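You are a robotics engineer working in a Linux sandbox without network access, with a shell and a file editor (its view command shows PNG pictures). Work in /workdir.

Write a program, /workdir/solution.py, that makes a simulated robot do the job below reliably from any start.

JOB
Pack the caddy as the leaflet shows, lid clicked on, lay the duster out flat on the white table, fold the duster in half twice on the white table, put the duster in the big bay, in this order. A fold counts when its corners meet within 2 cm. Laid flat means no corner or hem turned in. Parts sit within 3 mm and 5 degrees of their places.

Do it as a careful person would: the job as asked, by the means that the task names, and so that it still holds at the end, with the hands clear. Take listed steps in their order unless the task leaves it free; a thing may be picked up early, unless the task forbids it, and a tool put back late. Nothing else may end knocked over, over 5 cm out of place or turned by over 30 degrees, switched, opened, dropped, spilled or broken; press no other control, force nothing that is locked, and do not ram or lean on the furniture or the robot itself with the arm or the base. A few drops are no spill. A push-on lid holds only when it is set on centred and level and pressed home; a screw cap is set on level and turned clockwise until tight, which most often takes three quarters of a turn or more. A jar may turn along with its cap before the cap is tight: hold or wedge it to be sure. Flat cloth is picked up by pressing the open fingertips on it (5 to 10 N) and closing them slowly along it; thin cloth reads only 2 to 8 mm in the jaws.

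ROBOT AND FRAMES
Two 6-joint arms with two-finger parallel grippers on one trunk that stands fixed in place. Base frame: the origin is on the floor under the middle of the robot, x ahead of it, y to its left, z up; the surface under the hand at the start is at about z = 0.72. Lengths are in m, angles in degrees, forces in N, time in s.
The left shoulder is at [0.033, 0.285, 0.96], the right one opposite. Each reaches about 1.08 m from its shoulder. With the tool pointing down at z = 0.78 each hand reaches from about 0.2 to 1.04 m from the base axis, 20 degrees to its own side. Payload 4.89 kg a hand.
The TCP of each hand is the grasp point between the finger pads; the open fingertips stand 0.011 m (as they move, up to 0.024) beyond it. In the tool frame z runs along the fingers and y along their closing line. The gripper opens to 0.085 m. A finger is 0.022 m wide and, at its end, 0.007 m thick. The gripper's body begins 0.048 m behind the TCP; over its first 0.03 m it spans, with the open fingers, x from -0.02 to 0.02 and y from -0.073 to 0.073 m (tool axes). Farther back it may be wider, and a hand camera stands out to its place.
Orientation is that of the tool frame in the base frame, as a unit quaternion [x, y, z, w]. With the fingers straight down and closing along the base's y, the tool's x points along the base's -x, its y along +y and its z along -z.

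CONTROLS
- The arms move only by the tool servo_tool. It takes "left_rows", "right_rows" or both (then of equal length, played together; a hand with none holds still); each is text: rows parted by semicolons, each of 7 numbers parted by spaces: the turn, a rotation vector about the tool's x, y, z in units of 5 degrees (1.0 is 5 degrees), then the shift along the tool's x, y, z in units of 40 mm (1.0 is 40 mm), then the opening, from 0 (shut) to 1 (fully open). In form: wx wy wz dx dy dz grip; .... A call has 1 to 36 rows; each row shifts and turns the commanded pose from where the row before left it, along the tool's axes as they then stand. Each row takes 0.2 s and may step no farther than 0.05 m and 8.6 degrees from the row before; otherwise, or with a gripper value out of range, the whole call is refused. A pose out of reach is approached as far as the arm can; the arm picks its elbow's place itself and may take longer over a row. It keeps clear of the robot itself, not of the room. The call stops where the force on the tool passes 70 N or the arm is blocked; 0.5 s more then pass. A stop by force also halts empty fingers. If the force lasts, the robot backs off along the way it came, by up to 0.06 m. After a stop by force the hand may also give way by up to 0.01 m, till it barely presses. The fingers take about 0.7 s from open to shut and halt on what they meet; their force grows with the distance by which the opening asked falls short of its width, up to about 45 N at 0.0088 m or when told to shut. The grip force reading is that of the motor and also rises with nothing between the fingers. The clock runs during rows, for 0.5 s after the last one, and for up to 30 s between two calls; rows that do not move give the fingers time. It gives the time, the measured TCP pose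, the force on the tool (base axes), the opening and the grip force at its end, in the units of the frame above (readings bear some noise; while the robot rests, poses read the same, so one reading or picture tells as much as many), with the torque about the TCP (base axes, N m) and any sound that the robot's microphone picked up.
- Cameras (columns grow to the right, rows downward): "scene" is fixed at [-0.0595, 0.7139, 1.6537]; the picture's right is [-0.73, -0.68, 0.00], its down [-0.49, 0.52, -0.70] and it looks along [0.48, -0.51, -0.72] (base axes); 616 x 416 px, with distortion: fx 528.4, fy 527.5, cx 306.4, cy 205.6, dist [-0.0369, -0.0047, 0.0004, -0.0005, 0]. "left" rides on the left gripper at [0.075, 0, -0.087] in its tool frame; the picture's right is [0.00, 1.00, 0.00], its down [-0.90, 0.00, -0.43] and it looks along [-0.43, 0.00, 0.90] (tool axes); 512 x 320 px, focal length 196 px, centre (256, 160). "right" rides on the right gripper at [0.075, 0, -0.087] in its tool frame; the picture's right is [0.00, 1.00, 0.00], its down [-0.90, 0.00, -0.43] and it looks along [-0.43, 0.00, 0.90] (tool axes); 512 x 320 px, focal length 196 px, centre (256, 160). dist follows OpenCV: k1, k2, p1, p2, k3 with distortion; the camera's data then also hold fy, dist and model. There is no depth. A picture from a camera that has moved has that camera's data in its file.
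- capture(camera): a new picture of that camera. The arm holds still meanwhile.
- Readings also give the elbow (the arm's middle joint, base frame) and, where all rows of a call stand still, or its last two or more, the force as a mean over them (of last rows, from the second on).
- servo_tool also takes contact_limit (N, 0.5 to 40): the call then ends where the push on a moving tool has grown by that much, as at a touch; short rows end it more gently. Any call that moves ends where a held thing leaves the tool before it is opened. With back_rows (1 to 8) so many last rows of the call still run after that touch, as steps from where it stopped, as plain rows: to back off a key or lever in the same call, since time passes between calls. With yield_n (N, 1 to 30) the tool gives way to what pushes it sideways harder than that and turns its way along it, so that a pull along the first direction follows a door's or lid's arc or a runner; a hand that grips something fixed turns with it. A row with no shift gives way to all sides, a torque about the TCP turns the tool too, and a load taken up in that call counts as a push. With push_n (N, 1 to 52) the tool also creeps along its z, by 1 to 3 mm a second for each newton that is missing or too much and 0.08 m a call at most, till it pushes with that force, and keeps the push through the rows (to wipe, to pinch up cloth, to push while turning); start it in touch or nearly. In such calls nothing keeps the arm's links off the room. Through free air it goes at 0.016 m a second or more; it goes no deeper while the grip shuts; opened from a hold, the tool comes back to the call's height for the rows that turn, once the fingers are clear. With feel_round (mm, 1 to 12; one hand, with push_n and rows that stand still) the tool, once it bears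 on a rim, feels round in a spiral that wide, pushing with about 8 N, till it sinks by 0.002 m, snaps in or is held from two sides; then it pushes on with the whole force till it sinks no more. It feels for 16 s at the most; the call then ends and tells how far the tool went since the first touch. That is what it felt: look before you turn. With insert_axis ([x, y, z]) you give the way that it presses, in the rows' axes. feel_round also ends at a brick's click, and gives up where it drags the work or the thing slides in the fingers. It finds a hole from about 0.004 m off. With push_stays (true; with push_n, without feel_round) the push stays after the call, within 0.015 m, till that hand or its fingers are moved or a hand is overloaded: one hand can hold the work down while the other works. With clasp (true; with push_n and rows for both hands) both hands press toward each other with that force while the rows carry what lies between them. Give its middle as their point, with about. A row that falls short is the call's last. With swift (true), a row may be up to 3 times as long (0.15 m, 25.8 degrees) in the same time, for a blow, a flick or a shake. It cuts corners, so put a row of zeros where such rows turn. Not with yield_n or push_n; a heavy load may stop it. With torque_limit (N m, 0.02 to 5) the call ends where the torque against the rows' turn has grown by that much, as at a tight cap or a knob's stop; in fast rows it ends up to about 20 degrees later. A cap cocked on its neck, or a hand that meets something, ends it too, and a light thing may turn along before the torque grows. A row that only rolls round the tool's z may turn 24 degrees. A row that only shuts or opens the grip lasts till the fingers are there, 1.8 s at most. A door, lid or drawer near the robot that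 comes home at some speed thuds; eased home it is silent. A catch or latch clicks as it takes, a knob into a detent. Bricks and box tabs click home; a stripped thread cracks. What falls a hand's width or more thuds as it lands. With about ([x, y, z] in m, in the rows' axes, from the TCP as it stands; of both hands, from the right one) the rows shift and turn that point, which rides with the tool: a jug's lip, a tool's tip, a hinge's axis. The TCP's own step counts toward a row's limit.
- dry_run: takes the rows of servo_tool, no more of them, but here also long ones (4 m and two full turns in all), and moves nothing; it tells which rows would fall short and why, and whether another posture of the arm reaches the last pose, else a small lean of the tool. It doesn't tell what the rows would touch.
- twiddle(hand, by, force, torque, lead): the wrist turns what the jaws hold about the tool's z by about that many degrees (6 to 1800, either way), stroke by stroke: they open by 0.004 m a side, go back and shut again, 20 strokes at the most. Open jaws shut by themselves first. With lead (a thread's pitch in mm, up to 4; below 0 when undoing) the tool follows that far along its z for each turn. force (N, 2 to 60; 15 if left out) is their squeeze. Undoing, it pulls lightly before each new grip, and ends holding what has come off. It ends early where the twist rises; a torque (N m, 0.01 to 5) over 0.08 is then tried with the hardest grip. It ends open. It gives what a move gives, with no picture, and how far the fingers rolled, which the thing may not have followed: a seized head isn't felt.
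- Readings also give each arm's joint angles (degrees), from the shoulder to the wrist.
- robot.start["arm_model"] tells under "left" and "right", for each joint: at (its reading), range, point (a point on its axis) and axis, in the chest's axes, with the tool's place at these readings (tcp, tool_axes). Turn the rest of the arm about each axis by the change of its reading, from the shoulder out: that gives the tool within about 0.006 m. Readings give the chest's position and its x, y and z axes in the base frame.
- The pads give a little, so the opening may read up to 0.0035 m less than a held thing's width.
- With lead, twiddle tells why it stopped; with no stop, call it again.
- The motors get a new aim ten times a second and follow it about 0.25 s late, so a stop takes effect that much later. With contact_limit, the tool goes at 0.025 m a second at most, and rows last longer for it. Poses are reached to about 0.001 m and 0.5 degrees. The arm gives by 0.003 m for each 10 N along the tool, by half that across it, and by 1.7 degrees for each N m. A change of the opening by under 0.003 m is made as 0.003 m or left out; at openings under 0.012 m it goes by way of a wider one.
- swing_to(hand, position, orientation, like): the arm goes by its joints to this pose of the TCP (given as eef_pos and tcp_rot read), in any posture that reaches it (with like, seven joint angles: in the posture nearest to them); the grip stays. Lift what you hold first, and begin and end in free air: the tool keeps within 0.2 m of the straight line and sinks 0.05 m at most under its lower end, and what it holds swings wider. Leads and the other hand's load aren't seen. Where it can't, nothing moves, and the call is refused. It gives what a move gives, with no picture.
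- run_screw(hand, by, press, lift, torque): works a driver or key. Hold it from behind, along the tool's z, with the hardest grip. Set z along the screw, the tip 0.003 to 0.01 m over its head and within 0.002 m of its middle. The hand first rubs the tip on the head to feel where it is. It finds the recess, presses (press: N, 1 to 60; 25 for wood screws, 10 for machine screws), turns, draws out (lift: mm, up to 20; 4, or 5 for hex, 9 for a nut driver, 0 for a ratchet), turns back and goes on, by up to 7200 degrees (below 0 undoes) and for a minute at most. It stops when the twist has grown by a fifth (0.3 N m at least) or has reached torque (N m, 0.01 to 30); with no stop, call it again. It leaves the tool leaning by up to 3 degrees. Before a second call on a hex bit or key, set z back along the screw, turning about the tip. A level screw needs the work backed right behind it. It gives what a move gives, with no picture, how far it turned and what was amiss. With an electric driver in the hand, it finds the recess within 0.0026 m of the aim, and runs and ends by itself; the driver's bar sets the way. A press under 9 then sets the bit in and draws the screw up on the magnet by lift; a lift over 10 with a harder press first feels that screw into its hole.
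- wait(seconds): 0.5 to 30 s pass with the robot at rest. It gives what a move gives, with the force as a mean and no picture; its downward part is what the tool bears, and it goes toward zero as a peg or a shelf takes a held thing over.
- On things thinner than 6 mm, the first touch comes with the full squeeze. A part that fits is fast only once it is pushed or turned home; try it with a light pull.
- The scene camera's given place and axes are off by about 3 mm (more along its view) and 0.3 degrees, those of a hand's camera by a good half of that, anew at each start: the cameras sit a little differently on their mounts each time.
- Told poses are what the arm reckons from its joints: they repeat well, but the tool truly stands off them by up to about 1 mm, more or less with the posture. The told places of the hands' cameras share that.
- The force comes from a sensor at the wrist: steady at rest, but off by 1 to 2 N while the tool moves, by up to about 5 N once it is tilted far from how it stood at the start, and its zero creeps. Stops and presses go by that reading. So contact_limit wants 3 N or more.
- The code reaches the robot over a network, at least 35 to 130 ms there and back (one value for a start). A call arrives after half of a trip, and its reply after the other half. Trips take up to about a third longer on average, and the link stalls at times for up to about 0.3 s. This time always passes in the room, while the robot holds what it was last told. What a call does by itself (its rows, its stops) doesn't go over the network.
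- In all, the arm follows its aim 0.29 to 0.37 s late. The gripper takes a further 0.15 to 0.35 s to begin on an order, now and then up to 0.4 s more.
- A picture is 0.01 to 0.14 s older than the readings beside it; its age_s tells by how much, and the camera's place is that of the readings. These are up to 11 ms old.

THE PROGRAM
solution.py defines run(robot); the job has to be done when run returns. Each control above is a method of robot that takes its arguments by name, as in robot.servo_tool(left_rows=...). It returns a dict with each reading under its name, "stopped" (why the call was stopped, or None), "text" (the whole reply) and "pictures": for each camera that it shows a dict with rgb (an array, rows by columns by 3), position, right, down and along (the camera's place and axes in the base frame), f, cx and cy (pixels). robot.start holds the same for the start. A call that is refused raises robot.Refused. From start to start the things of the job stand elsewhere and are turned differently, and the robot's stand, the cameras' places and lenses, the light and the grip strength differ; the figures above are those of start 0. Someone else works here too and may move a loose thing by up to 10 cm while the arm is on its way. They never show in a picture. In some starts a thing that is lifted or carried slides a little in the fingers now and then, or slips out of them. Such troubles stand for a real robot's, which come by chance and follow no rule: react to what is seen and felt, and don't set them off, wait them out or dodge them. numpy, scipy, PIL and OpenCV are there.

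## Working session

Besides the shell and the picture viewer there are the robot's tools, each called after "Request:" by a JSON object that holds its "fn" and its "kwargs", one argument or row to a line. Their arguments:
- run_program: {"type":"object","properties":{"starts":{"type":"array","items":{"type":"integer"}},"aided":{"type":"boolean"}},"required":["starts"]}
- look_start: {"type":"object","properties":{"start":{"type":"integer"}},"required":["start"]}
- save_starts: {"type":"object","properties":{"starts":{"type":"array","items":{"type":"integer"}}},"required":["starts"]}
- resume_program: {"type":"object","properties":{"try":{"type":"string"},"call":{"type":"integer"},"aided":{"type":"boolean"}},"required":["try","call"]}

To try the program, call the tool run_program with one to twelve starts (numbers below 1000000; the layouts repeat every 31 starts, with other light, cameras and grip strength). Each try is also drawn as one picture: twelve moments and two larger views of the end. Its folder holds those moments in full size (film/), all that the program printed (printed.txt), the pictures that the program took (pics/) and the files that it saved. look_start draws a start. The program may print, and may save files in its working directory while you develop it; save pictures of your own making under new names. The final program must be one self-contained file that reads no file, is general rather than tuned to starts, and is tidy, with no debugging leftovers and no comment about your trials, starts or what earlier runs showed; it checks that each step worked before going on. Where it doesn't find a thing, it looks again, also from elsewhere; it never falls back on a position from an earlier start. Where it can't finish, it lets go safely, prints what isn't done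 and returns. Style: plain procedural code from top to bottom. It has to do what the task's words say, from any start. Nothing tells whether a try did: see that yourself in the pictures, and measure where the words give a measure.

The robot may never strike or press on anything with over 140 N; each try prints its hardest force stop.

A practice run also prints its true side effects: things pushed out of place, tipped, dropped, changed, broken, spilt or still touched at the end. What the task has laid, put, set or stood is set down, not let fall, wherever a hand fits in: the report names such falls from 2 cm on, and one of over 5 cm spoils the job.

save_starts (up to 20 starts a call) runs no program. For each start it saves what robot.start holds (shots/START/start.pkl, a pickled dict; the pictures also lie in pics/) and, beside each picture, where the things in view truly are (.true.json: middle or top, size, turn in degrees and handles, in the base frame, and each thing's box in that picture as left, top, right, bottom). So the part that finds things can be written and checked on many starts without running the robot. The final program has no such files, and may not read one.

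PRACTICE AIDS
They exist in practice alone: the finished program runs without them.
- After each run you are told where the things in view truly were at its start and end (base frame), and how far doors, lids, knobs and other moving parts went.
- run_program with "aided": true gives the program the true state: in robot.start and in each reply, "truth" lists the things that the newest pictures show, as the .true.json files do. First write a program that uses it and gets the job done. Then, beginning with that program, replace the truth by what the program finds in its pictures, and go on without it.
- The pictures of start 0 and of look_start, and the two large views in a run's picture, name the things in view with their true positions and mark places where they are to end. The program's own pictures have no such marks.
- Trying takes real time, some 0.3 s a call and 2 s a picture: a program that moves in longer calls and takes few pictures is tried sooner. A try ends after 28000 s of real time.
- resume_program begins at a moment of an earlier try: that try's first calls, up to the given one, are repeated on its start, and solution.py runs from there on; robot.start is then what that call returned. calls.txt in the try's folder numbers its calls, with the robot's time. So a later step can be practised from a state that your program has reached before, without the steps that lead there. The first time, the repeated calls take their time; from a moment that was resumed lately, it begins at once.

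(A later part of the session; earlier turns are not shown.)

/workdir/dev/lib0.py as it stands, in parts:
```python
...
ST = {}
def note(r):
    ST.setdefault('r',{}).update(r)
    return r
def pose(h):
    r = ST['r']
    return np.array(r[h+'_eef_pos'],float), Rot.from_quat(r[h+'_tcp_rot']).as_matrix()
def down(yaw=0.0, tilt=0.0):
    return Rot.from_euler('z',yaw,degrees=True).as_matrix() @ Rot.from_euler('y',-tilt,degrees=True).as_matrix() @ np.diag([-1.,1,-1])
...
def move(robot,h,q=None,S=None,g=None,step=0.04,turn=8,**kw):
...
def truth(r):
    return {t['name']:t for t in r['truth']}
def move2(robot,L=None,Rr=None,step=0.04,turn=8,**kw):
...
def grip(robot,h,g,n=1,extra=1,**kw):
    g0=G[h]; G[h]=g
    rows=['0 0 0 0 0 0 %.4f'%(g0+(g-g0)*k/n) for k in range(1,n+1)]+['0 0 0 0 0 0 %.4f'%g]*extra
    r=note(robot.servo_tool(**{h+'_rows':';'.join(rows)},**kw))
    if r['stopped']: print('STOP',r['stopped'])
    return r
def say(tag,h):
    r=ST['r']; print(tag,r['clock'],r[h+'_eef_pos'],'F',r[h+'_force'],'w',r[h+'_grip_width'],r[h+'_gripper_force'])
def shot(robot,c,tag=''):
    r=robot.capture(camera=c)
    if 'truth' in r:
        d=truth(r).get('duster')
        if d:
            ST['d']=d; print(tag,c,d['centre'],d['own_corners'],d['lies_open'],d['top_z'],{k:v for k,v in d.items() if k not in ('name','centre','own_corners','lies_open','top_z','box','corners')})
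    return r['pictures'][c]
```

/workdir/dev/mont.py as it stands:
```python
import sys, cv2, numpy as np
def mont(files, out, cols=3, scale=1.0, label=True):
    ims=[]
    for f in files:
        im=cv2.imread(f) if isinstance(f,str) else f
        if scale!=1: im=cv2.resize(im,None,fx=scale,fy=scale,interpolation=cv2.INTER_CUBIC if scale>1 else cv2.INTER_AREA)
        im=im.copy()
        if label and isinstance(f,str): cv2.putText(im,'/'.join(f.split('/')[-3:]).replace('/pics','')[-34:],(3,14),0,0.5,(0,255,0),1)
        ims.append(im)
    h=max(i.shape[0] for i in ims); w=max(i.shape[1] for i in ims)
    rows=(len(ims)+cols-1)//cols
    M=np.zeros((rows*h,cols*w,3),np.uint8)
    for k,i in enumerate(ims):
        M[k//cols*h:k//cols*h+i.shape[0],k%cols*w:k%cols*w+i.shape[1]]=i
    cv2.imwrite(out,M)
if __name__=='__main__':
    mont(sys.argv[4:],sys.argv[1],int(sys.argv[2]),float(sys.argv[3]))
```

View /workdir/view/a.png

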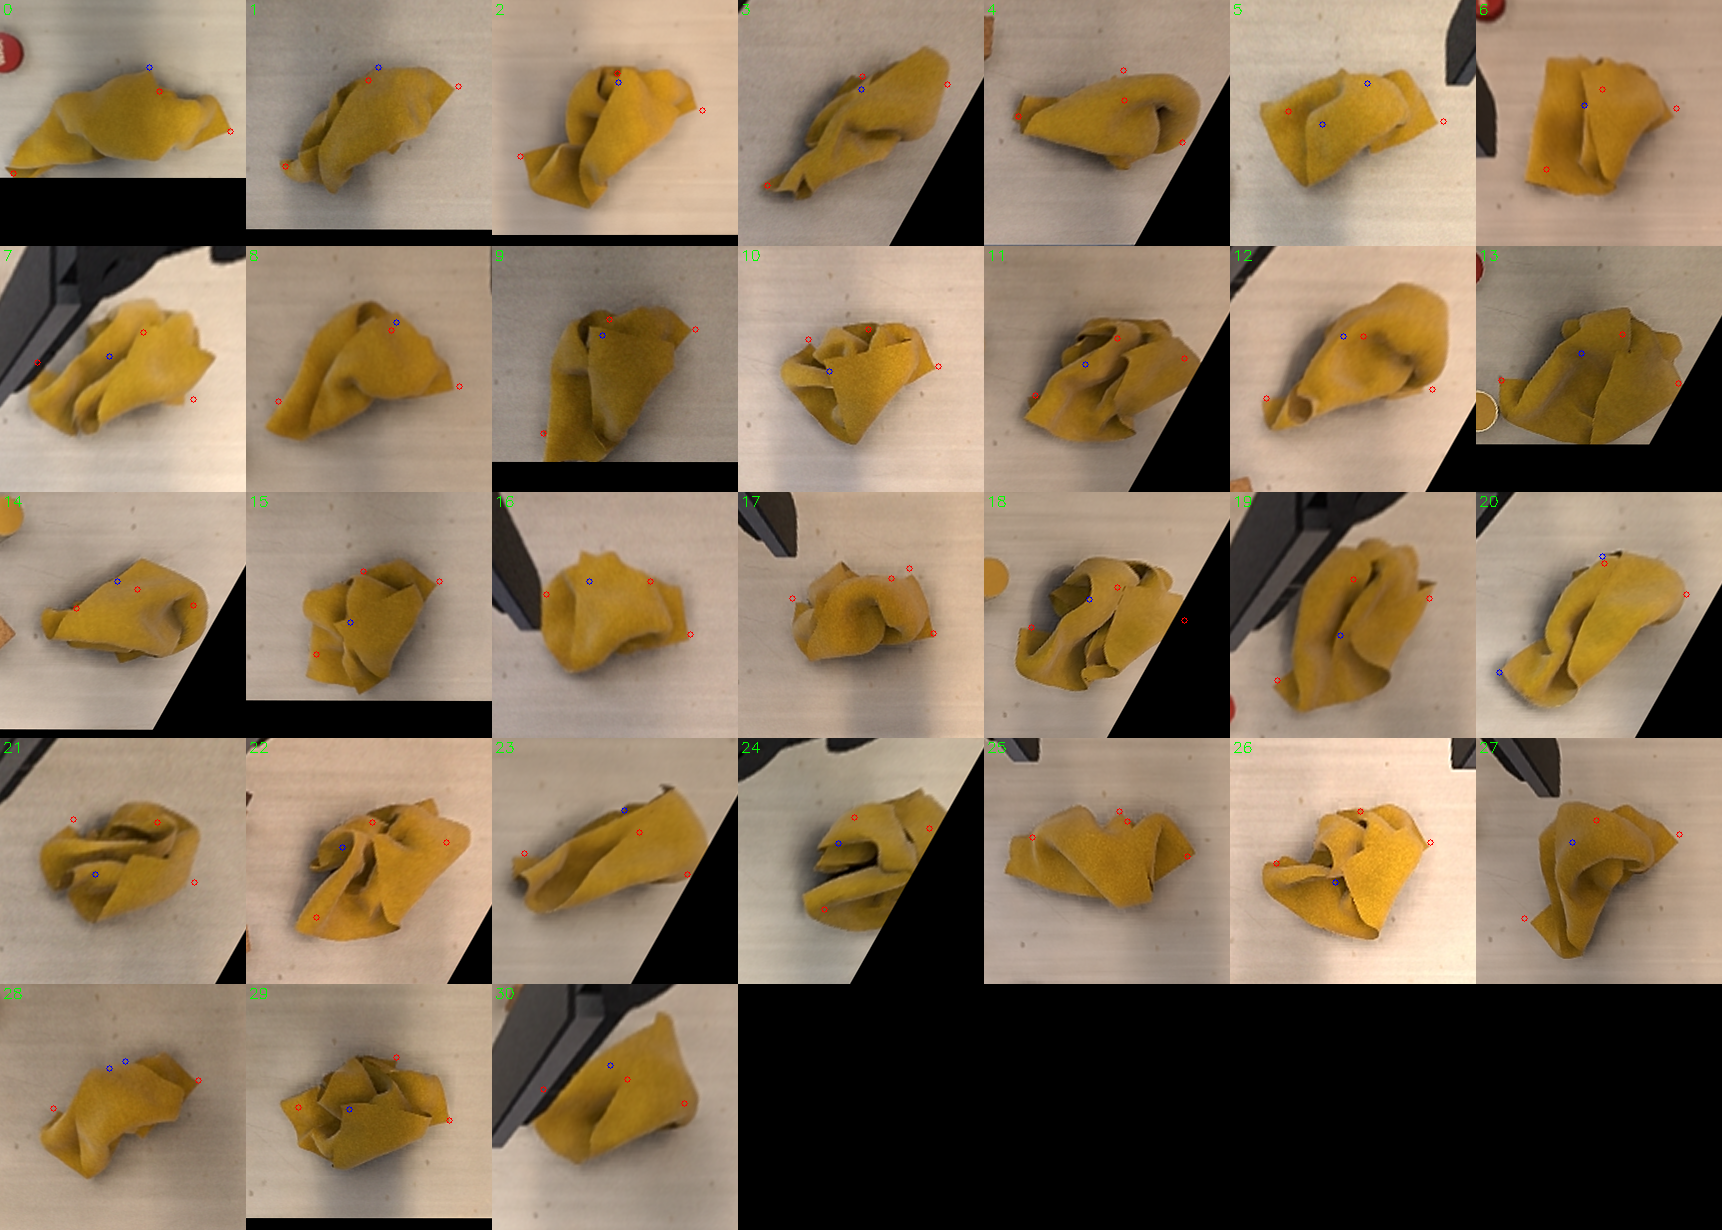

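```bash
cd /workdir; cat >> dev/lib0.py <<'E'
def ext(w):
    return 0.024-(0.057-math.sqrt(0.057**2-(w/2-0.006)**2))
def unit(v):
    v=np.array(v,float); return v/np.linalg.norm(v)
def yaw_for(close_dir,near=0):
    a=math.degrees(math.atan2(close_dir[1],close_dir[0]))-90
    return (a-near+90)%180-90+near
def pinch(robot,h,xy,yaw,w=0.04,push=6,tilt=0):
    R=down(yaw,tilt); z=0.72+ext(w)
    move(robot,h,[xy[0],xy[1],0.82],R,g=w/0.085)
    move(robot,h,[xy[0],xy[1],z+0.004],R,step=0.025)
    grip(robot,h,w/0.085,1,3,push_n=push); say('down',h)
    grip(robot,h,0,6,2,push_n=push); say('closed',h)
E
cat dev/lib0.py - > solution.py <<'E'
def run(robot):
    note(robot.start)
    T=truth(robot.start); d=T['duster']; print(d)
    c=np.array(d['centre']); K=np.array(d['own_corners'])
    u=unit((c-K[3])[:2]); 
    pinch(robot,'left',K[3][:2]+0.022*u,yaw_for([-u[1],u[0]]),0.03)
    shot(robot,'left')
    move(robot,'left',pose('left')[0]+[0,0.03,0.05])
    shot(robot,'left')
    K=np.array(ST['d']['own_corners'])
    u=unit((c-K[1])[:2]); 
    pinch(robot,'right',K[1][:2]+0.015*u,yaw_for(u),0.04)
    shot(robot,'right')
    x=c[0]; y=c[1]
    move2(robot,([x,y+0.13,1.05],down(-90)),([x,y-0.13,1.05],down(90)))
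    for s in (0.16,0.175,0.185,0.195,0.205):
        move2(robot,([x,y+s,1.05],None),([x,y-s,1.05],None)); say('s','left'); say('s','right')
        if abs(ST['r']['left_force'][1]-ST['r']['right_force'][1])>5: break
    shot(robot,'left');shot(robot,'right');shot(robot,'scene')
    move2(robot,([x,y+0.1,1.25],None),([x,y-0.1,0.95],None))
    grip(robot,'right',1)
    move2(robot,([x,y,1.22],None),([x,y-0.2,0.98],down(90,45)))
    shot(robot,'right')
    for a in (-45,0,45):
        move(robot,'left',None,down(a)); shot(robot,'right')
    move2(robot,([x,y-0.15,1.14],down(0)),([x-0.1,y-0.4,1.1],down(0)))
    move(robot,'left',[x,y+0.12,0.78],step=0.03)
    move(robot,'left',[x,y+0.17,0.748],step=0.02)
    grip(robot,'left',0.5)
    move(robot,'left',[x,y+0.2,0.85])
    move2(robot,([x,y+0.4,1.0],down(0)),([x+0.0,y,0.95],down(0)))
    shot(robot,'right')
E
```

```text
(no output)
```

Request:
{"fn": "run_program", "kwargs": {
  "starts": [2,27,1],
  "aided": true
}}

```text
start 2: the program ran to its end; ended at 55 s after 38 calls; force stops 0; side effects: none; picture: runs/006_start2/film.png
truly, at the start (base frame, m): little wax tin middle [0.422, 0.07, 0.736], turned -107.0 degrees; cork block middle [0.63, 0.014, 0.735], turned -127.0 degrees; dark filler stick middle [0.692, 0.105, 0.755], turned -95.0 degrees; wax brush middle [0.642, 0.109, 0.767], turned -95.0 degrees; red wax lid middle [0.546, 0.09, 0.725], turned -95.0 degrees; duster middle [0.549, -0.238, 0.745], its own corners [[0.614, -0.241, 0.722], [0.565, -0.352, 0.721], [0.602, -0.243, 0.773], [0.505, -0.115, 0.721]], 21% lying open; white table top [0.667, -0.01, 0.72], turned -90.0 degrees; big bay top [0.594, 0.26, 0.725], turned -90.0 degrees; polishing caddy middle [0.558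, 0.26, 0.734], turned -90.0 degrees; caddy leaflet middle [0.868, 0.345, 0.853], turned -87.0 degrees; brush holder middle [0.667, 0.107, 0.73], turned -95.0 degrees
truly, at the end (base frame, m): little wax tin middle [0.422, 0.07, 0.736], turned -107.0 degrees; cork block middle [0.63, 0.014, 0.735], turned -127.0 degrees; dark filler stick middle [0.692, 0.105, 0.755], turned -95.0 degrees; wax brush middle [0.642, 0.109, 0.767], turned -95.0 degrees; red wax lid middle [0.546, 0.09, 0.725], turned -95.0 degrees; duster middle [0.547, -0.337, 0.733], its own corners [[0.538, -0.418, 0.721], [0.612, -0.342, 0.755], [0.572, -0.472, 0.721], [0.476, -0.214, 0.721]], 31% lying open; white table top [0.667, -0.01, 0.72], turned -90.0 degrees; polishing caddy middle [0.558, 0.26, 0.734], turned -90.0 degrees; brush holder middle [0.667, 0.107, 0.73], turned -95.0 degrees; caddy leaflet middle [0.868, 0.345, 0.853], turned -87.0 degrees
0.505, -0.115, 0.721]], 'lies_open': 0.21}
down 5.0 [0.5246, -0.0884, 0.8355] F [-0.3, 0.6, 0.5] w 0.0301 0.0
closed 7.0 [0.5245, -0.0886, 0.8232] F [-0.4, -0.1, -0.1] w 0.0091 0.0
 left [0.549, -0.238, 0.745] [[0.614, -0.241, 0.722], [0.565, -0.352, 0.721], [0.602, -0.243, 0.773], [0.505, -0.115, 0.721]] 0.21 0.783 {}
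 left [0.549, -0.238, 0.745] [[0.614, -0.241, 0.722], [0.565, -0.352, 0.721], [0.602, -0.243, 0.773], [0.505, -0.115, 0.721]] 0.21 0.783 {}
down 13.9 [0.5637, -0.3366, 0.7442] F [-0.8, 0.7, 6.1] w 0.0403 1.0
closed 21.9 [0.5639, -0.3365, 0.7462] F [0.5, 2.5, 6.2] w 0.0019 14.1
 right [0.548, -0.25, 0.741] [[0.616, -0.241, 0.722], [0.561, -0.337, 0.721], [0.598, -0.265, 0.772], [0.505, -0.115, 0.721]] 0.23 0.776 {}
s 25.9 [0.5496, -0.0778, 1.0503] F [-0.7, 0.4, 0.3] w 0.0 31.4
s 25.9 [0.5494, -0.3984, 1.0496] F [-0.2, 1.3, -1.1] w 0.0019 14.1
s 26.9 [0.5486, -0.0632, 1.05] F [-0.4, 0.7, 0.9] w 0.0 31.5
s 26.9 [0.5488, -0.4127, 1.0505] F [0.6, 0.6, -1.1] w 0.0019 13.9
s 27.9 [0.5489, -0.0535, 1.0497] F [-0.4, -0.5, 0.6] w 0.0 31.6
s 27.9 [0.5493, -0.4226, 1.0494] F [-0.2, 0.9, -0.6] w 0.0019 14.3
s 28.8 [0.55, -0.0428, 1.0496] F [-0.5, 1.0, -0.9] w 0.0 31.3
s 28.8 [0.5486, -0.4334, 1.05] F [0.0, 1.0, -1.1] w 0.0019 14.4
s 29.8 [0.5479, -0.0332, 1.0507] F [-0.7, 0.4, -0.4] w 0.0 31.6
s 29.8 [0.5491, -0.443, 1.05] F [-0.1, 0.8, -0.8] w 0.0019 14.6
 left [0.536, -0.382, 0.828] [[0.524, -0.429, 0.75], [0.549, -0.444, 1.025], [0.575, -0.482, 0.724], [0.476, -0.213, 0.721]] 0.23 1.037 {}
 right [0.536, -0.382, 0.828] [[0.524, -0.429, 0.75], [0.549, -0.444, 1.025], [0.576, -0.481, 0.724], [0.476, -0.213, 0.721]] 0.23 1.037 {}
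 scene [0.536, -0.382, 0.828] [[0.524, -0.429, 0.75], [0.549, -0.444, 1.025], [0.575, -0.482, 0.724], [0.476, -0.213, 0.721]] 0.23 1.037 {}
 right [0.547, -0.337, 0.733] [[0.538, -0.418, 0.721], [0.612, -0.342, 0.755], [0.572, -0.472, 0.721], [0.476, -0.214, 0.721]] 0.31 0.79 {}
 right [0.547, -0.337, 0.733] [[0.538, -0.418, 0.721], [0.612, -0.342, 0.755], [0.572, -0.472, 0.721], [0.476, -0.214, 0.721]] 0.31 0.79 {}
 right [0.547, -0.337, 0.733] [[0.538, -0.418, 0.721], [0.612, -0.342, 0.755], [0.572, -0.472, 0.721], [0.476, -0.214, 0.721]] 0.31 0.79 {}
 right [0.547, -0.337, 0.733] [[0.538, -0.418, 0.721], [0.612, -0.342, 0.755], [0.572, -0.472, 0.721], [0.476, -0.214, 0.721]] 0.31 0.79 {}
 right [0.547, -0.337, 0.733] [[0.538, -0.418, 0.721], [0.612, -0.342, 0.755], [0.572, -0.472, 0.721], [0.476, -0.214, 0.721]] 0.31 0.79 {}

start 27: the program ran to its end; ended at 50 s after 38 calls; force stops 0; side effects: none; picture: runs/006_start27/film.png
truly, at the start (base frame, m): little wax tin middle [0.472, -0.015, 0.736], turned -77.0 degrees; cork block middle [0.702, -0.053, 0.735], turned -55.0 degrees; dark filler stick middle [0.723, 0.054, 0.755], turned -98.0 degrees; wax brush middle [0.674, 0.061, 0.767], turned -98.0 degrees; red wax lid middle [0.561, -0.009, 0.725], turned 15.0 degrees; duster middle [0.644, -0.256, 0.75], its own corners [[0.697, -0.252, 0.724], [0.678, -0.36, 0.721], [0.668, -0.222, 0.774], [0.569, -0.159, 0.721]], 18% lying open; white table top [0.717, -0.06, 0.72], turned -90.0 degrees; big bay top [0.644, 0.21, 0.725], turned -90.0 degrees; polishing caddy middle [0.608, 0.21, 0.734], turned -90.0 degrees; brush holder middle [0.699, 0.057, 0.73], turned -98.0 degrees; caddy leaflet middle [0.891, 0.3, 0.853], turned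 -95.0 degrees
truly, at the end (base frame, m): little wax tin middle [0.472, -0.015, 0.736], turned -77.0 degrees; cork block middle [0.702, -0.053, 0.735], turned -55.0 degrees; dark filler stick middle [0.723, 0.054, 0.755], turned -98.0 degrees; wax brush middle [0.674, 0.061, 0.767], turned -98.0 degrees; red wax lid middle [0.561, -0.009, 0.725], turned 15.0 degrees; duster middle [0.627, -0.398, 0.733], its own corners [[0.711, -0.458, 0.721], [0.725, -0.375, 0.721], [0.688, -0.541, 0.721], [0.538, -0.267, 0.727]], 29% lying open; white table top [0.717, -0.06, 0.72], turned -90.0 degrees; big bay top [0.644, 0.21, 0.725], turned -90.0 degrees; polishing caddy middle [0.608, 0.21, 0.734], turned -90.0 degrees; brush holder middle [0.699, 0.057, 0.73], turned -98.0 degrees; caddy leaflet middle [0.891, 0.3, 0.853], turned -95.0 degrees
, -0.159, 0.721]], 'lies_open': 0.18}
down 6.0 [0.5835, -0.1765, 0.7437] F [-1.3, 1.3, 8.1] w 0.0307 1.0
closed 9.1 [0.583, -0.1767, 0.7445] F [-0.8, -0.3, 7.6] w 0.0 18.6
 left [0.644, -0.255, 0.749] [[0.697, -0.252, 0.724], [0.678, -0.36, 0.721], [0.667, -0.221, 0.773], [0.575, -0.155, 0.721]] 0.18 0.804 {}
 left [0.644, -0.255, 0.749] [[0.697, -0.252, 0.724], [0.678, -0.36, 0.721], [0.667, -0.221, 0.773], [0.578, -0.152, 0.721]] 0.18 0.804 {}
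down 15.2 [0.6735, -0.346, 0.7432] F [-1.4, -0.3, 8.5] w 0.04 1.1
closed 17.9 [0.6737, -0.3459, 0.7451] F [0.5, 1.2, 5.9] w 0.0016 24.2
 right [0.642, -0.258, 0.746] [[0.698, -0.251, 0.722], [0.678, -0.344, 0.721], [0.663, -0.227, 0.773], [0.578, -0.152, 0.721]] 0.19 0.795 {}
s 21.9 [0.6438, -0.0966, 1.0497] F [0.6, 0.0, -0.2] w 0.0 18.3
s 21.9 [0.6432, -0.4161, 1.0491] F [-0.8, 0.3, -0.8] w 0.0016 23.2
s 22.9 [0.6441, -0.0809, 1.0499] F [0.1, -0.3, -0.3] w 0.0 18.2
s 22.9 [0.6447, -0.4306, 1.0503] F [-0.4, -0.6, 0.0] w 0.0016 24.0
s 23.8 [0.644, -0.0706, 1.0507] F [0.3, -0.4, 0.0] w 0.0 19.0
s 23.8 [0.6439, -0.4414, 1.0505] F [-0.3, 0.4, 0.1] w 0.0016 23.4
s 24.8 [0.6438, -0.0614, 1.0496] F [0.0, -0.4, 0.0] w 0.0 18.2
s 24.8 [0.6441, -0.4509, 1.0491] F [-0.5, 0.4, -0.3] w 0.0016 23.8
s 25.7 [0.6441, -0.0509, 1.0505] F [-0.2, -0.3, -0.3] w 0.0 19.6
s 25.7 [0.6437, -0.4608, 1.0508] F [0.5, 0.7, -0.7] w 0.0016 24.3
 left [0.63, -0.418, 0.818] [[0.714, -0.45, 0.735], [0.644, -0.456, 1.027], [0.638, -0.553, 0.735], [0.538, -0.266, 0.725]] 0.23 1.037 {}
 right [0.63, -0.417, 0.818] [[0.702, -0.431, 0.733], [0.644, -0.456, 1.027], [0.645, -0.555, 0.735], [0.538, -0.266, 0.725]] 0.23 1.037 {}
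 scene [0.63, -0.417, 0.818] [[0.704, -0.432, 0.733], [0.644, -0.456, 1.027], [0.642, -0.555, 0.735], [0.538, -0.266, 0.725]] 0.23 1.037 {}
 right [0.627, -0.398, 0.733] [[0.711, -0.458, 0.721], [0.725, -0.375, 0.721], [0.688, -0.541, 0.721], [0.538, -0.267, 0.727]] 0.29 0.776 {}
 right [0.627, -0.398, 0.733] [[0.711, -0.458, 0.721], [0.725, -0.375, 0.721], [0.688, -0.541, 0.721], [0.538, -0.267, 0.727]] 0.29 0.776 {}
 right [0.627, -0.398, 0.733] [[0.711, -0.458, 0.721], [0.725, -0.375, 0.721], [0.688, -0.541, 0.721], [0.538, -0.267, 0.727]] 0.29 0.776 {}
 right [0.627, -0.398, 0.733] [[0.711, -0.458, 0.721], [0.725, -0.375, 0.721], [0.688, -0.541, 0.721], [0.538, -0.267, 0.727]] 0.29 0.776 {}
 right [0.627, -0.398, 0.733] [[0.711, -0.458, 0.721], [0.725, -0.375, 0.721], [0.688, -0.541, 0.721], [0.538, -0.267, 0.727]] 0.29 0.776 {}

start 1: the program ran to its end; ended at 52 s after 36 calls; force stops 0; side effects: none; picture: runs/006_start1/film.png
truly, at the start (base frame, m): little wax tin middle [0.442, 0.018, 0.736], turned 42.0 degrees; cork block middle [0.64, -0.016, 0.735], turned 15.0 degrees; dark filler stick middle [0.754, 0.097, 0.755], turned -88.0 degrees; wax brush middle [0.704, 0.095, 0.767], turned -88.0 degrees; red wax lid middle [0.556, 0.032, 0.725], turned -164.0 degrees; duster middle [0.57, -0.231, 0.751], its own corners [[0.625, -0.23, 0.721], [0.617, -0.347, 0.721], [0.642, -0.243, 0.735], [0.513, -0.122, 0.721]], 17% lying open; white table top [0.667, -0.01, 0.72], turned -90.0 degrees; big bay top [0.594, 0.26, 0.725], turned -90.0 degrees; caddy leaflet middle [0.848, 0.356, 0.853], turned -86.0 degrees; polishing caddy middle [0.558, 0.26, 0.734], turned -90.0 degrees; brush holder middle [0.729, 0.096, 0.73],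 turned -88.0 degrees
truly, at the end (base frame, m): little wax tin middle [0.442, 0.018, 0.736], turned 42.0 degrees; cork block middle [0.651, -0.006, 0.735], turned 20.0 degrees; dark filler stick middle [0.754, 0.097, 0.755], turned -88.0 degrees; wax brush middle [0.704, 0.095, 0.767], turned -88.0 degrees; red wax lid middle [0.556, 0.032, 0.725], turned -164.0 degrees; duster middle [0.607, -0.057, 0.742], its own corners [[0.563, -0.147, 0.721], [0.621, -0.054, 0.72], [0.669, -0.155, 0.731], [0.615, -0.095, 0.743]], 18% lying open; white table top [0.667, -0.01, 0.72], turned -90.0 degrees; big bay top [0.594, 0.26, 0.725], turned -90.0 degrees; polishing caddy middle [0.558, 0.26, 0.734], turned -90.0 degrees; brush holder middle [0.729, 0.096, 0.73], turned -88.0 degrees; caddy leaflet middle [0.848, 0.356, 0.853], turned -86.0 degrees
ame': 'duster', 'centre': [0.57, -0.231, 0.751], 'corners': [[0.617, -0.347, 0.721], [0.644, -0.305, 0.726], [0.521, -0.119, 0.735], [0.482, -0.188, 0.751]], 'top_z': 0.804, 'own_corners': [[0.625, -0.23, 0.721], [0.617, -0.347, 0.721], [0.642, -0.243, 0.735], [0.513, -0.122, 0.721]], 'lies_open': 0.17}
down 6.1 [0.5239, -0.1418, 0.7456] F [-0.1, -0.2, 6.4] w 0.0304 0.6
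closed 8.8 [0.5241, -0.1417, 0.7467] F [-0.6, -0.9, 5.9] w 0.0012 35.0
 left [0.567, -0.225, 0.744] [[0.625, -0.23, 0.721], [0.618, -0.345, 0.721], [0.64, -0.243, 0.743], [0.515, -0.133, 0.72]] 0.18 0.788 {}
 left [0.561, -0.208, 0.751] [[0.627, -0.228, 0.723], [0.604, -0.336, 0.721], [0.633, -0.216, 0.747], [0.498, -0.107, 0.721]] 0.19 0.81 {}
down 14.5 [0.5988, -0.3219, 0.7442] F [-1.2, -0.2, 5.4] w 0.04 0.7
closed 23.1 [0.5993, -0.3208, 0.746] F [0.2, -0.3, 1.4] w 0.0016 35.0
 right [0.56, -0.211, 0.75] [[0.627, -0.227, 0.722], [0.6, -0.321, 0.721], [0.632, -0.218, 0.749], [0.499, -0.106, 0.721]] 0.19 0.81 {}
s 26.8 [0.5692, -0.0713, 1.0494] F [0.1, -0.4, -0.1] w 0.0012 34.4
s 26.8 [0.5699, -0.3907, 1.0506] F [-0.4, 0.1, -0.4] w 0.0016 34.8
s 27.7 [0.5707, -0.056, 1.0502] F [0.2, -2.6, -0.5] w 0.0012 35.3
s 27.7 [0.5705, -0.406, 1.0501] F [-0.4, 2.2, -0.4] w 0.0016 34.5
s 28.5 [0.5691, -0.0468, 1.0502] F [0.0, -4.1, -0.6] w 0.0012 34.8
s 28.5 [0.5698, -0.4148, 1.0496] F [0.0, 4.0, 0.1] w 0.0016 34.4
 left [0.56, -0.199, 0.991] [[0.6, -0.183, 0.825], [0.57, -0.413, 1.025], [0.534, -0.207, 0.899], [0.533, -0.067, 0.961]] 0.26 1.057 {}
 right [0.56, -0.199, 0.991] [[0.595, -0.183, 0.824], [0.57, -0.413, 1.025], [0.533, -0.209, 0.899], [0.533, -0.067, 0.961]] 0.26 1.057 {}
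 scene [0.56, -0.199, 0.991] [[0.592, -0.184, 0.824], [0.57, -0.413, 1.025], [0.533, -0.211, 0.9], [0.533, -0.067, 0.961]] 0.26 1.057 {}
 right [0.567, -0.16, 1.076] [[0.549, -0.13, 0.971], [0.558, -0.205, 0.899], [0.542, -0.136, 0.987], [0.537, -0.129, 1.138]] 0.15 1.225 {}
 right [0.591, -0.149, 1.077] [[0.56, -0.144, 0.971], [0.632, -0.167, 0.897], [0.561, -0.156, 0.987], [0.548, -0.156, 1.138]] 0.15 1.225 {}
 right [0.601, -0.127, 1.077] [[0.585, -0.149, 0.971], [0.64, -0.105, 0.898], [0.589, -0.154, 0.987], [0.579, -0.167, 1.14]] 0.15 1.225 {}
 right [0.593, -0.105, 1.076] [[0.596, -0.13, 0.97], [0.609, -0.064, 0.897], [0.601, -0.133, 0.986], [0.607, -0.147, 1.141]] 0.14 1.225 {}
 right [0.607, -0.057, 0.742] [[0.563, -0.147, 0.721], [0.621, -0.054, 0.72], [0.669, -0.155, 0.731], [0.615, -0.095, 0.743]] 0.18 0.788 {}
```

```bash
cd /workdir; ls -d runs/*; for d in $(ls -d runs/* | tail -3); do ls $d/pics/*.png | grep -v /000_; done > /tmp/l; python3 dev/mont.py view/a.png 4 0.8 $(grep start2/ /tmp/l)
```

```text
runs/003_start0
runs/004_start0
runs/005_start2
runs/006_start1
runs/006_start2
runs/006_start27
```

View /workdir/view/a.png

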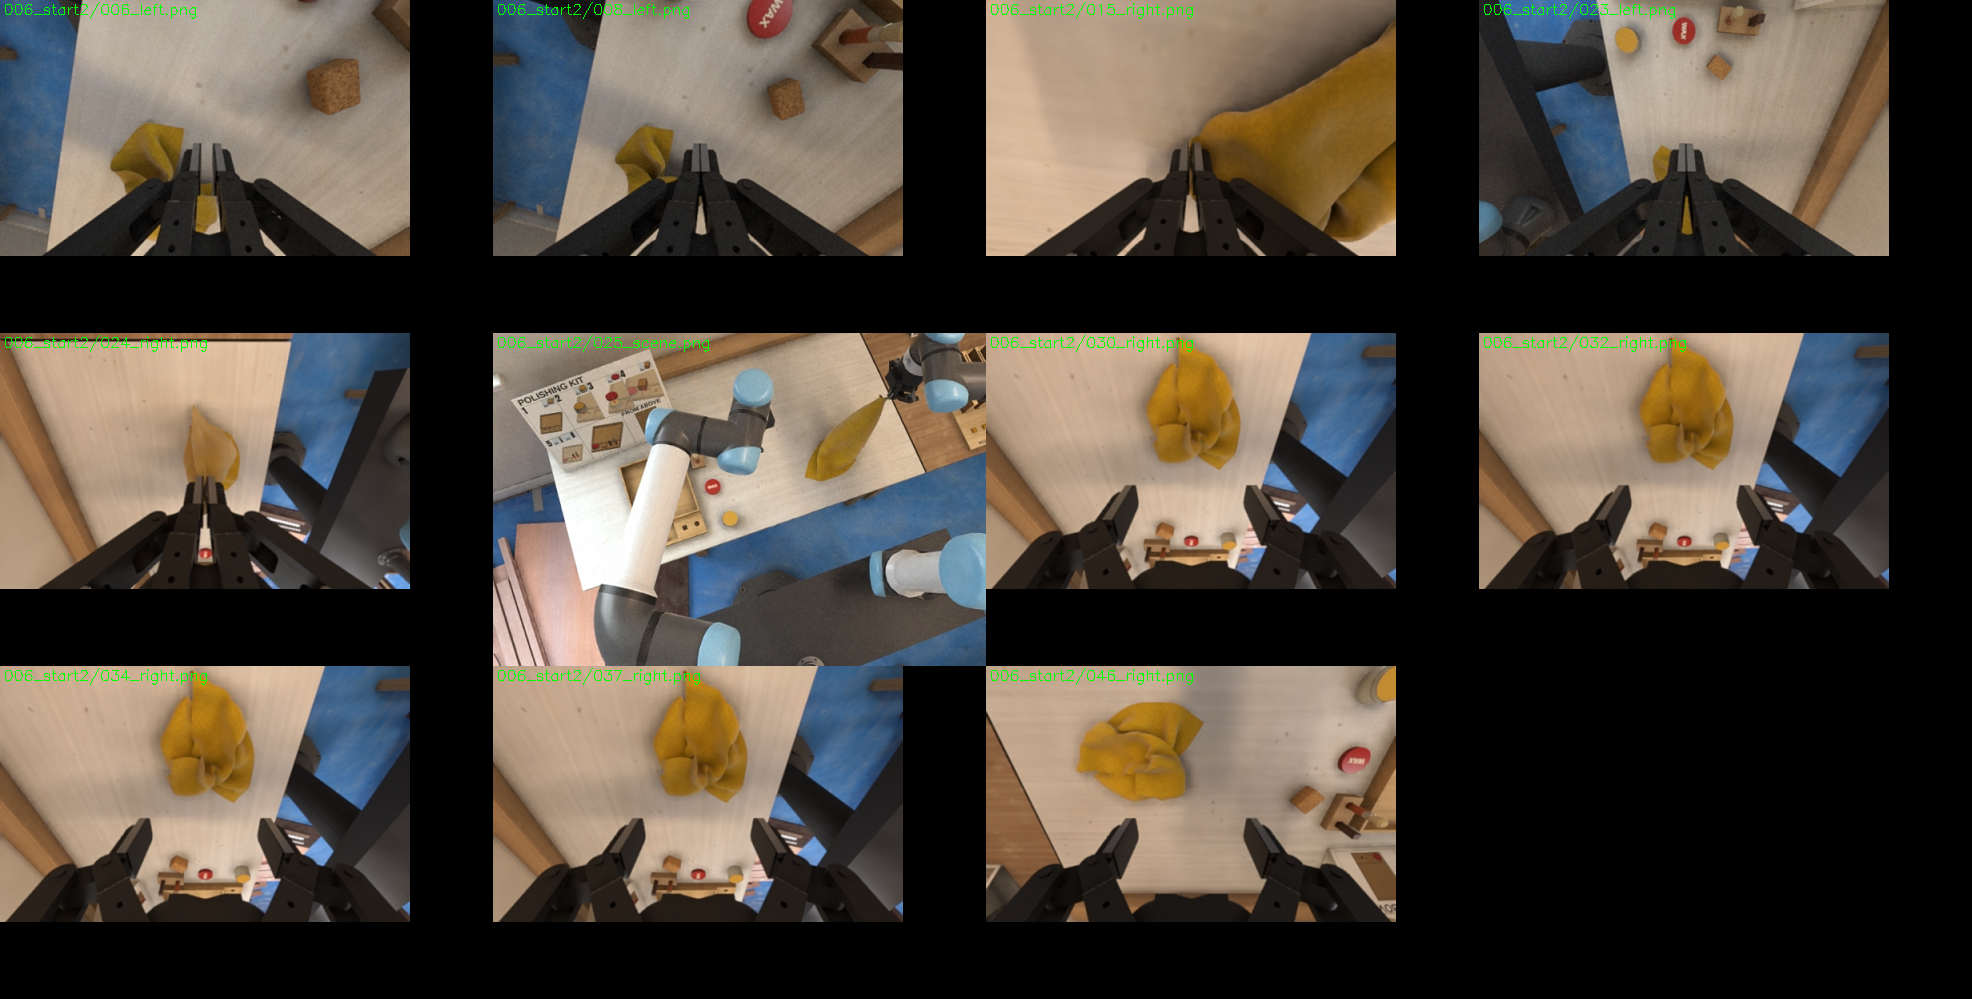

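```bash
cd /workdir; python3 dev/mont.py view/a.png 4 0.75 $(grep start1/ /tmp/l | tail -8)
```

```text
(no output)
```

View /workdir/view/a.png

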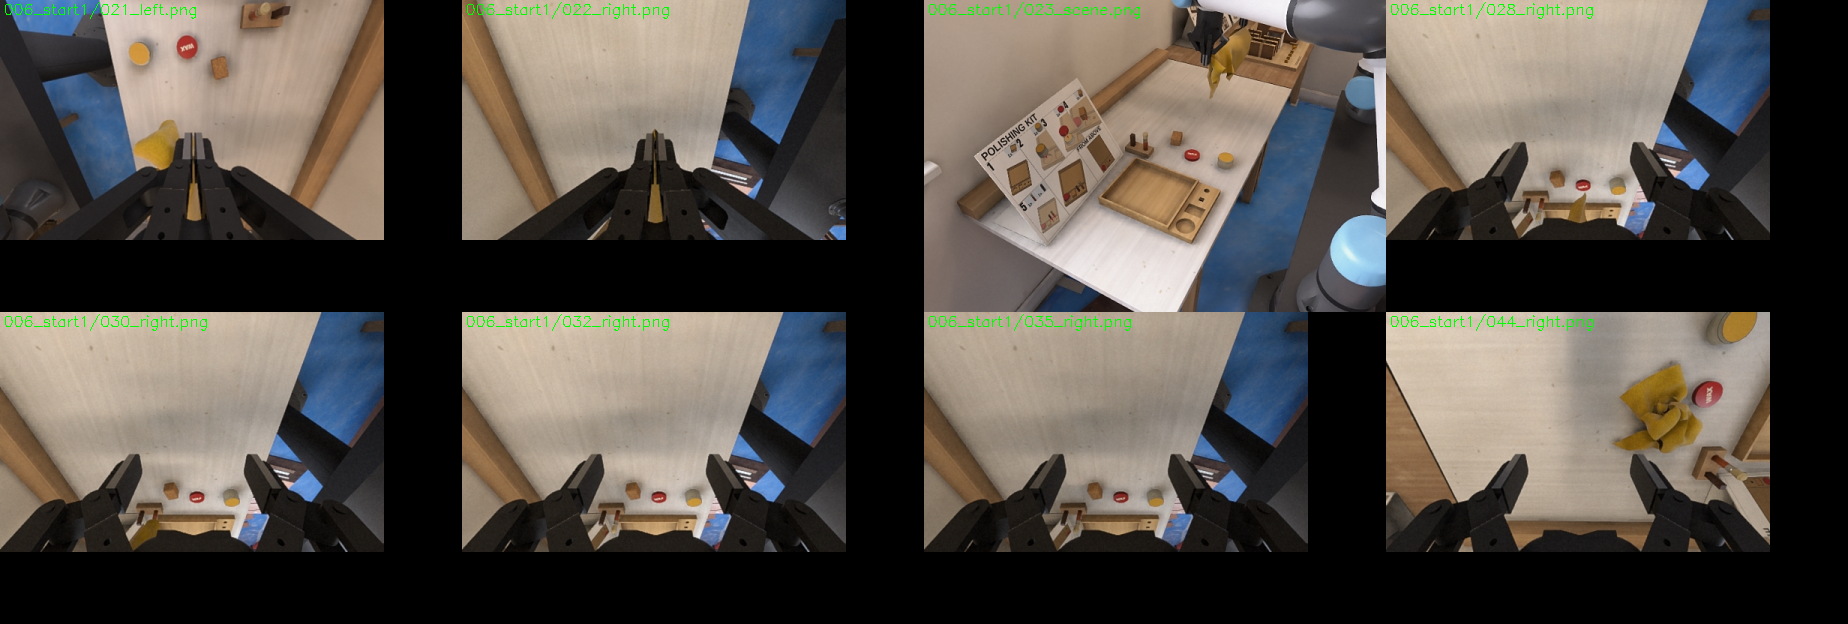

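```bash
cd /workdir; cat runs/006_start1/pics/028_right.json; echo; cat runs/005_start2/pics/012_left.json; echo; grep -n "STOP" runs/006_*/printed.txt; head -c 1500 runs/006_start1/calls.txt | tr '\n' ';'; ls runs/006_start1
```

```text
{"position": [0.5682, -0.4354, 1.0319], "right": [-1.0, 0.0044, -0.0041], "down": [0.0014, 0.8401, 0.5425], "along": [0.0059, 0.5425, -0.84], "f": 195.7, "cx": 256.0, "cy": 160.0, "age_s": 0.141}
{"position": [0.5011, 0.3149, 0.9986], "right": [1.0, 0.007, -0.0034], "down": [0.005, -0.2507, 0.968], "along": [0.0059, -0.968, -0.2508], "f": 195.7, "cx": 256.0, "cy": 160.0, "age_s": 0.04}
1 3.5 s servo_tool;2 4.7 s servo_tool;3 6.1 s servo_tool;4 8.8 s servo_tool;5 8.8 s capture;6 9.9 s servo_tool;7 9.9 s capture;8 11.8 s servo_tool;9 13.0 s servo_tool;10 14.5 s servo_tool;11 23.1 s servo_tool;12 23.2 s capture;13 26.0 s servo_tool;14 26.8 s servo_tool;15 27.7 s servo_tool;16 28.5 s servo_tool;17 28.6 s capture;18 28.6 s capture;19 28.7 s capture;20 30.5 s servo_tool;21 33.0 s servo_tool;22 34.0 s servo_tool;23 34.0 s capture;24 35.9 s servo_tool;25 35.9 s capture;26 37.8 s servo_tool;27 37.8 s capture;28 39.8 s servo_tool;29 39.8 s capture;30 40.9 s servo_tool;31 45.0 s servo_tool;32 46.4 s servo_tool;33 48.0 s servo_tool;34 49.3 s servo_tool;35 52.1 s servo_tool;36 52.2 s capture;calls.txt
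film
film.png
pics
printed.txt
solution.py
```

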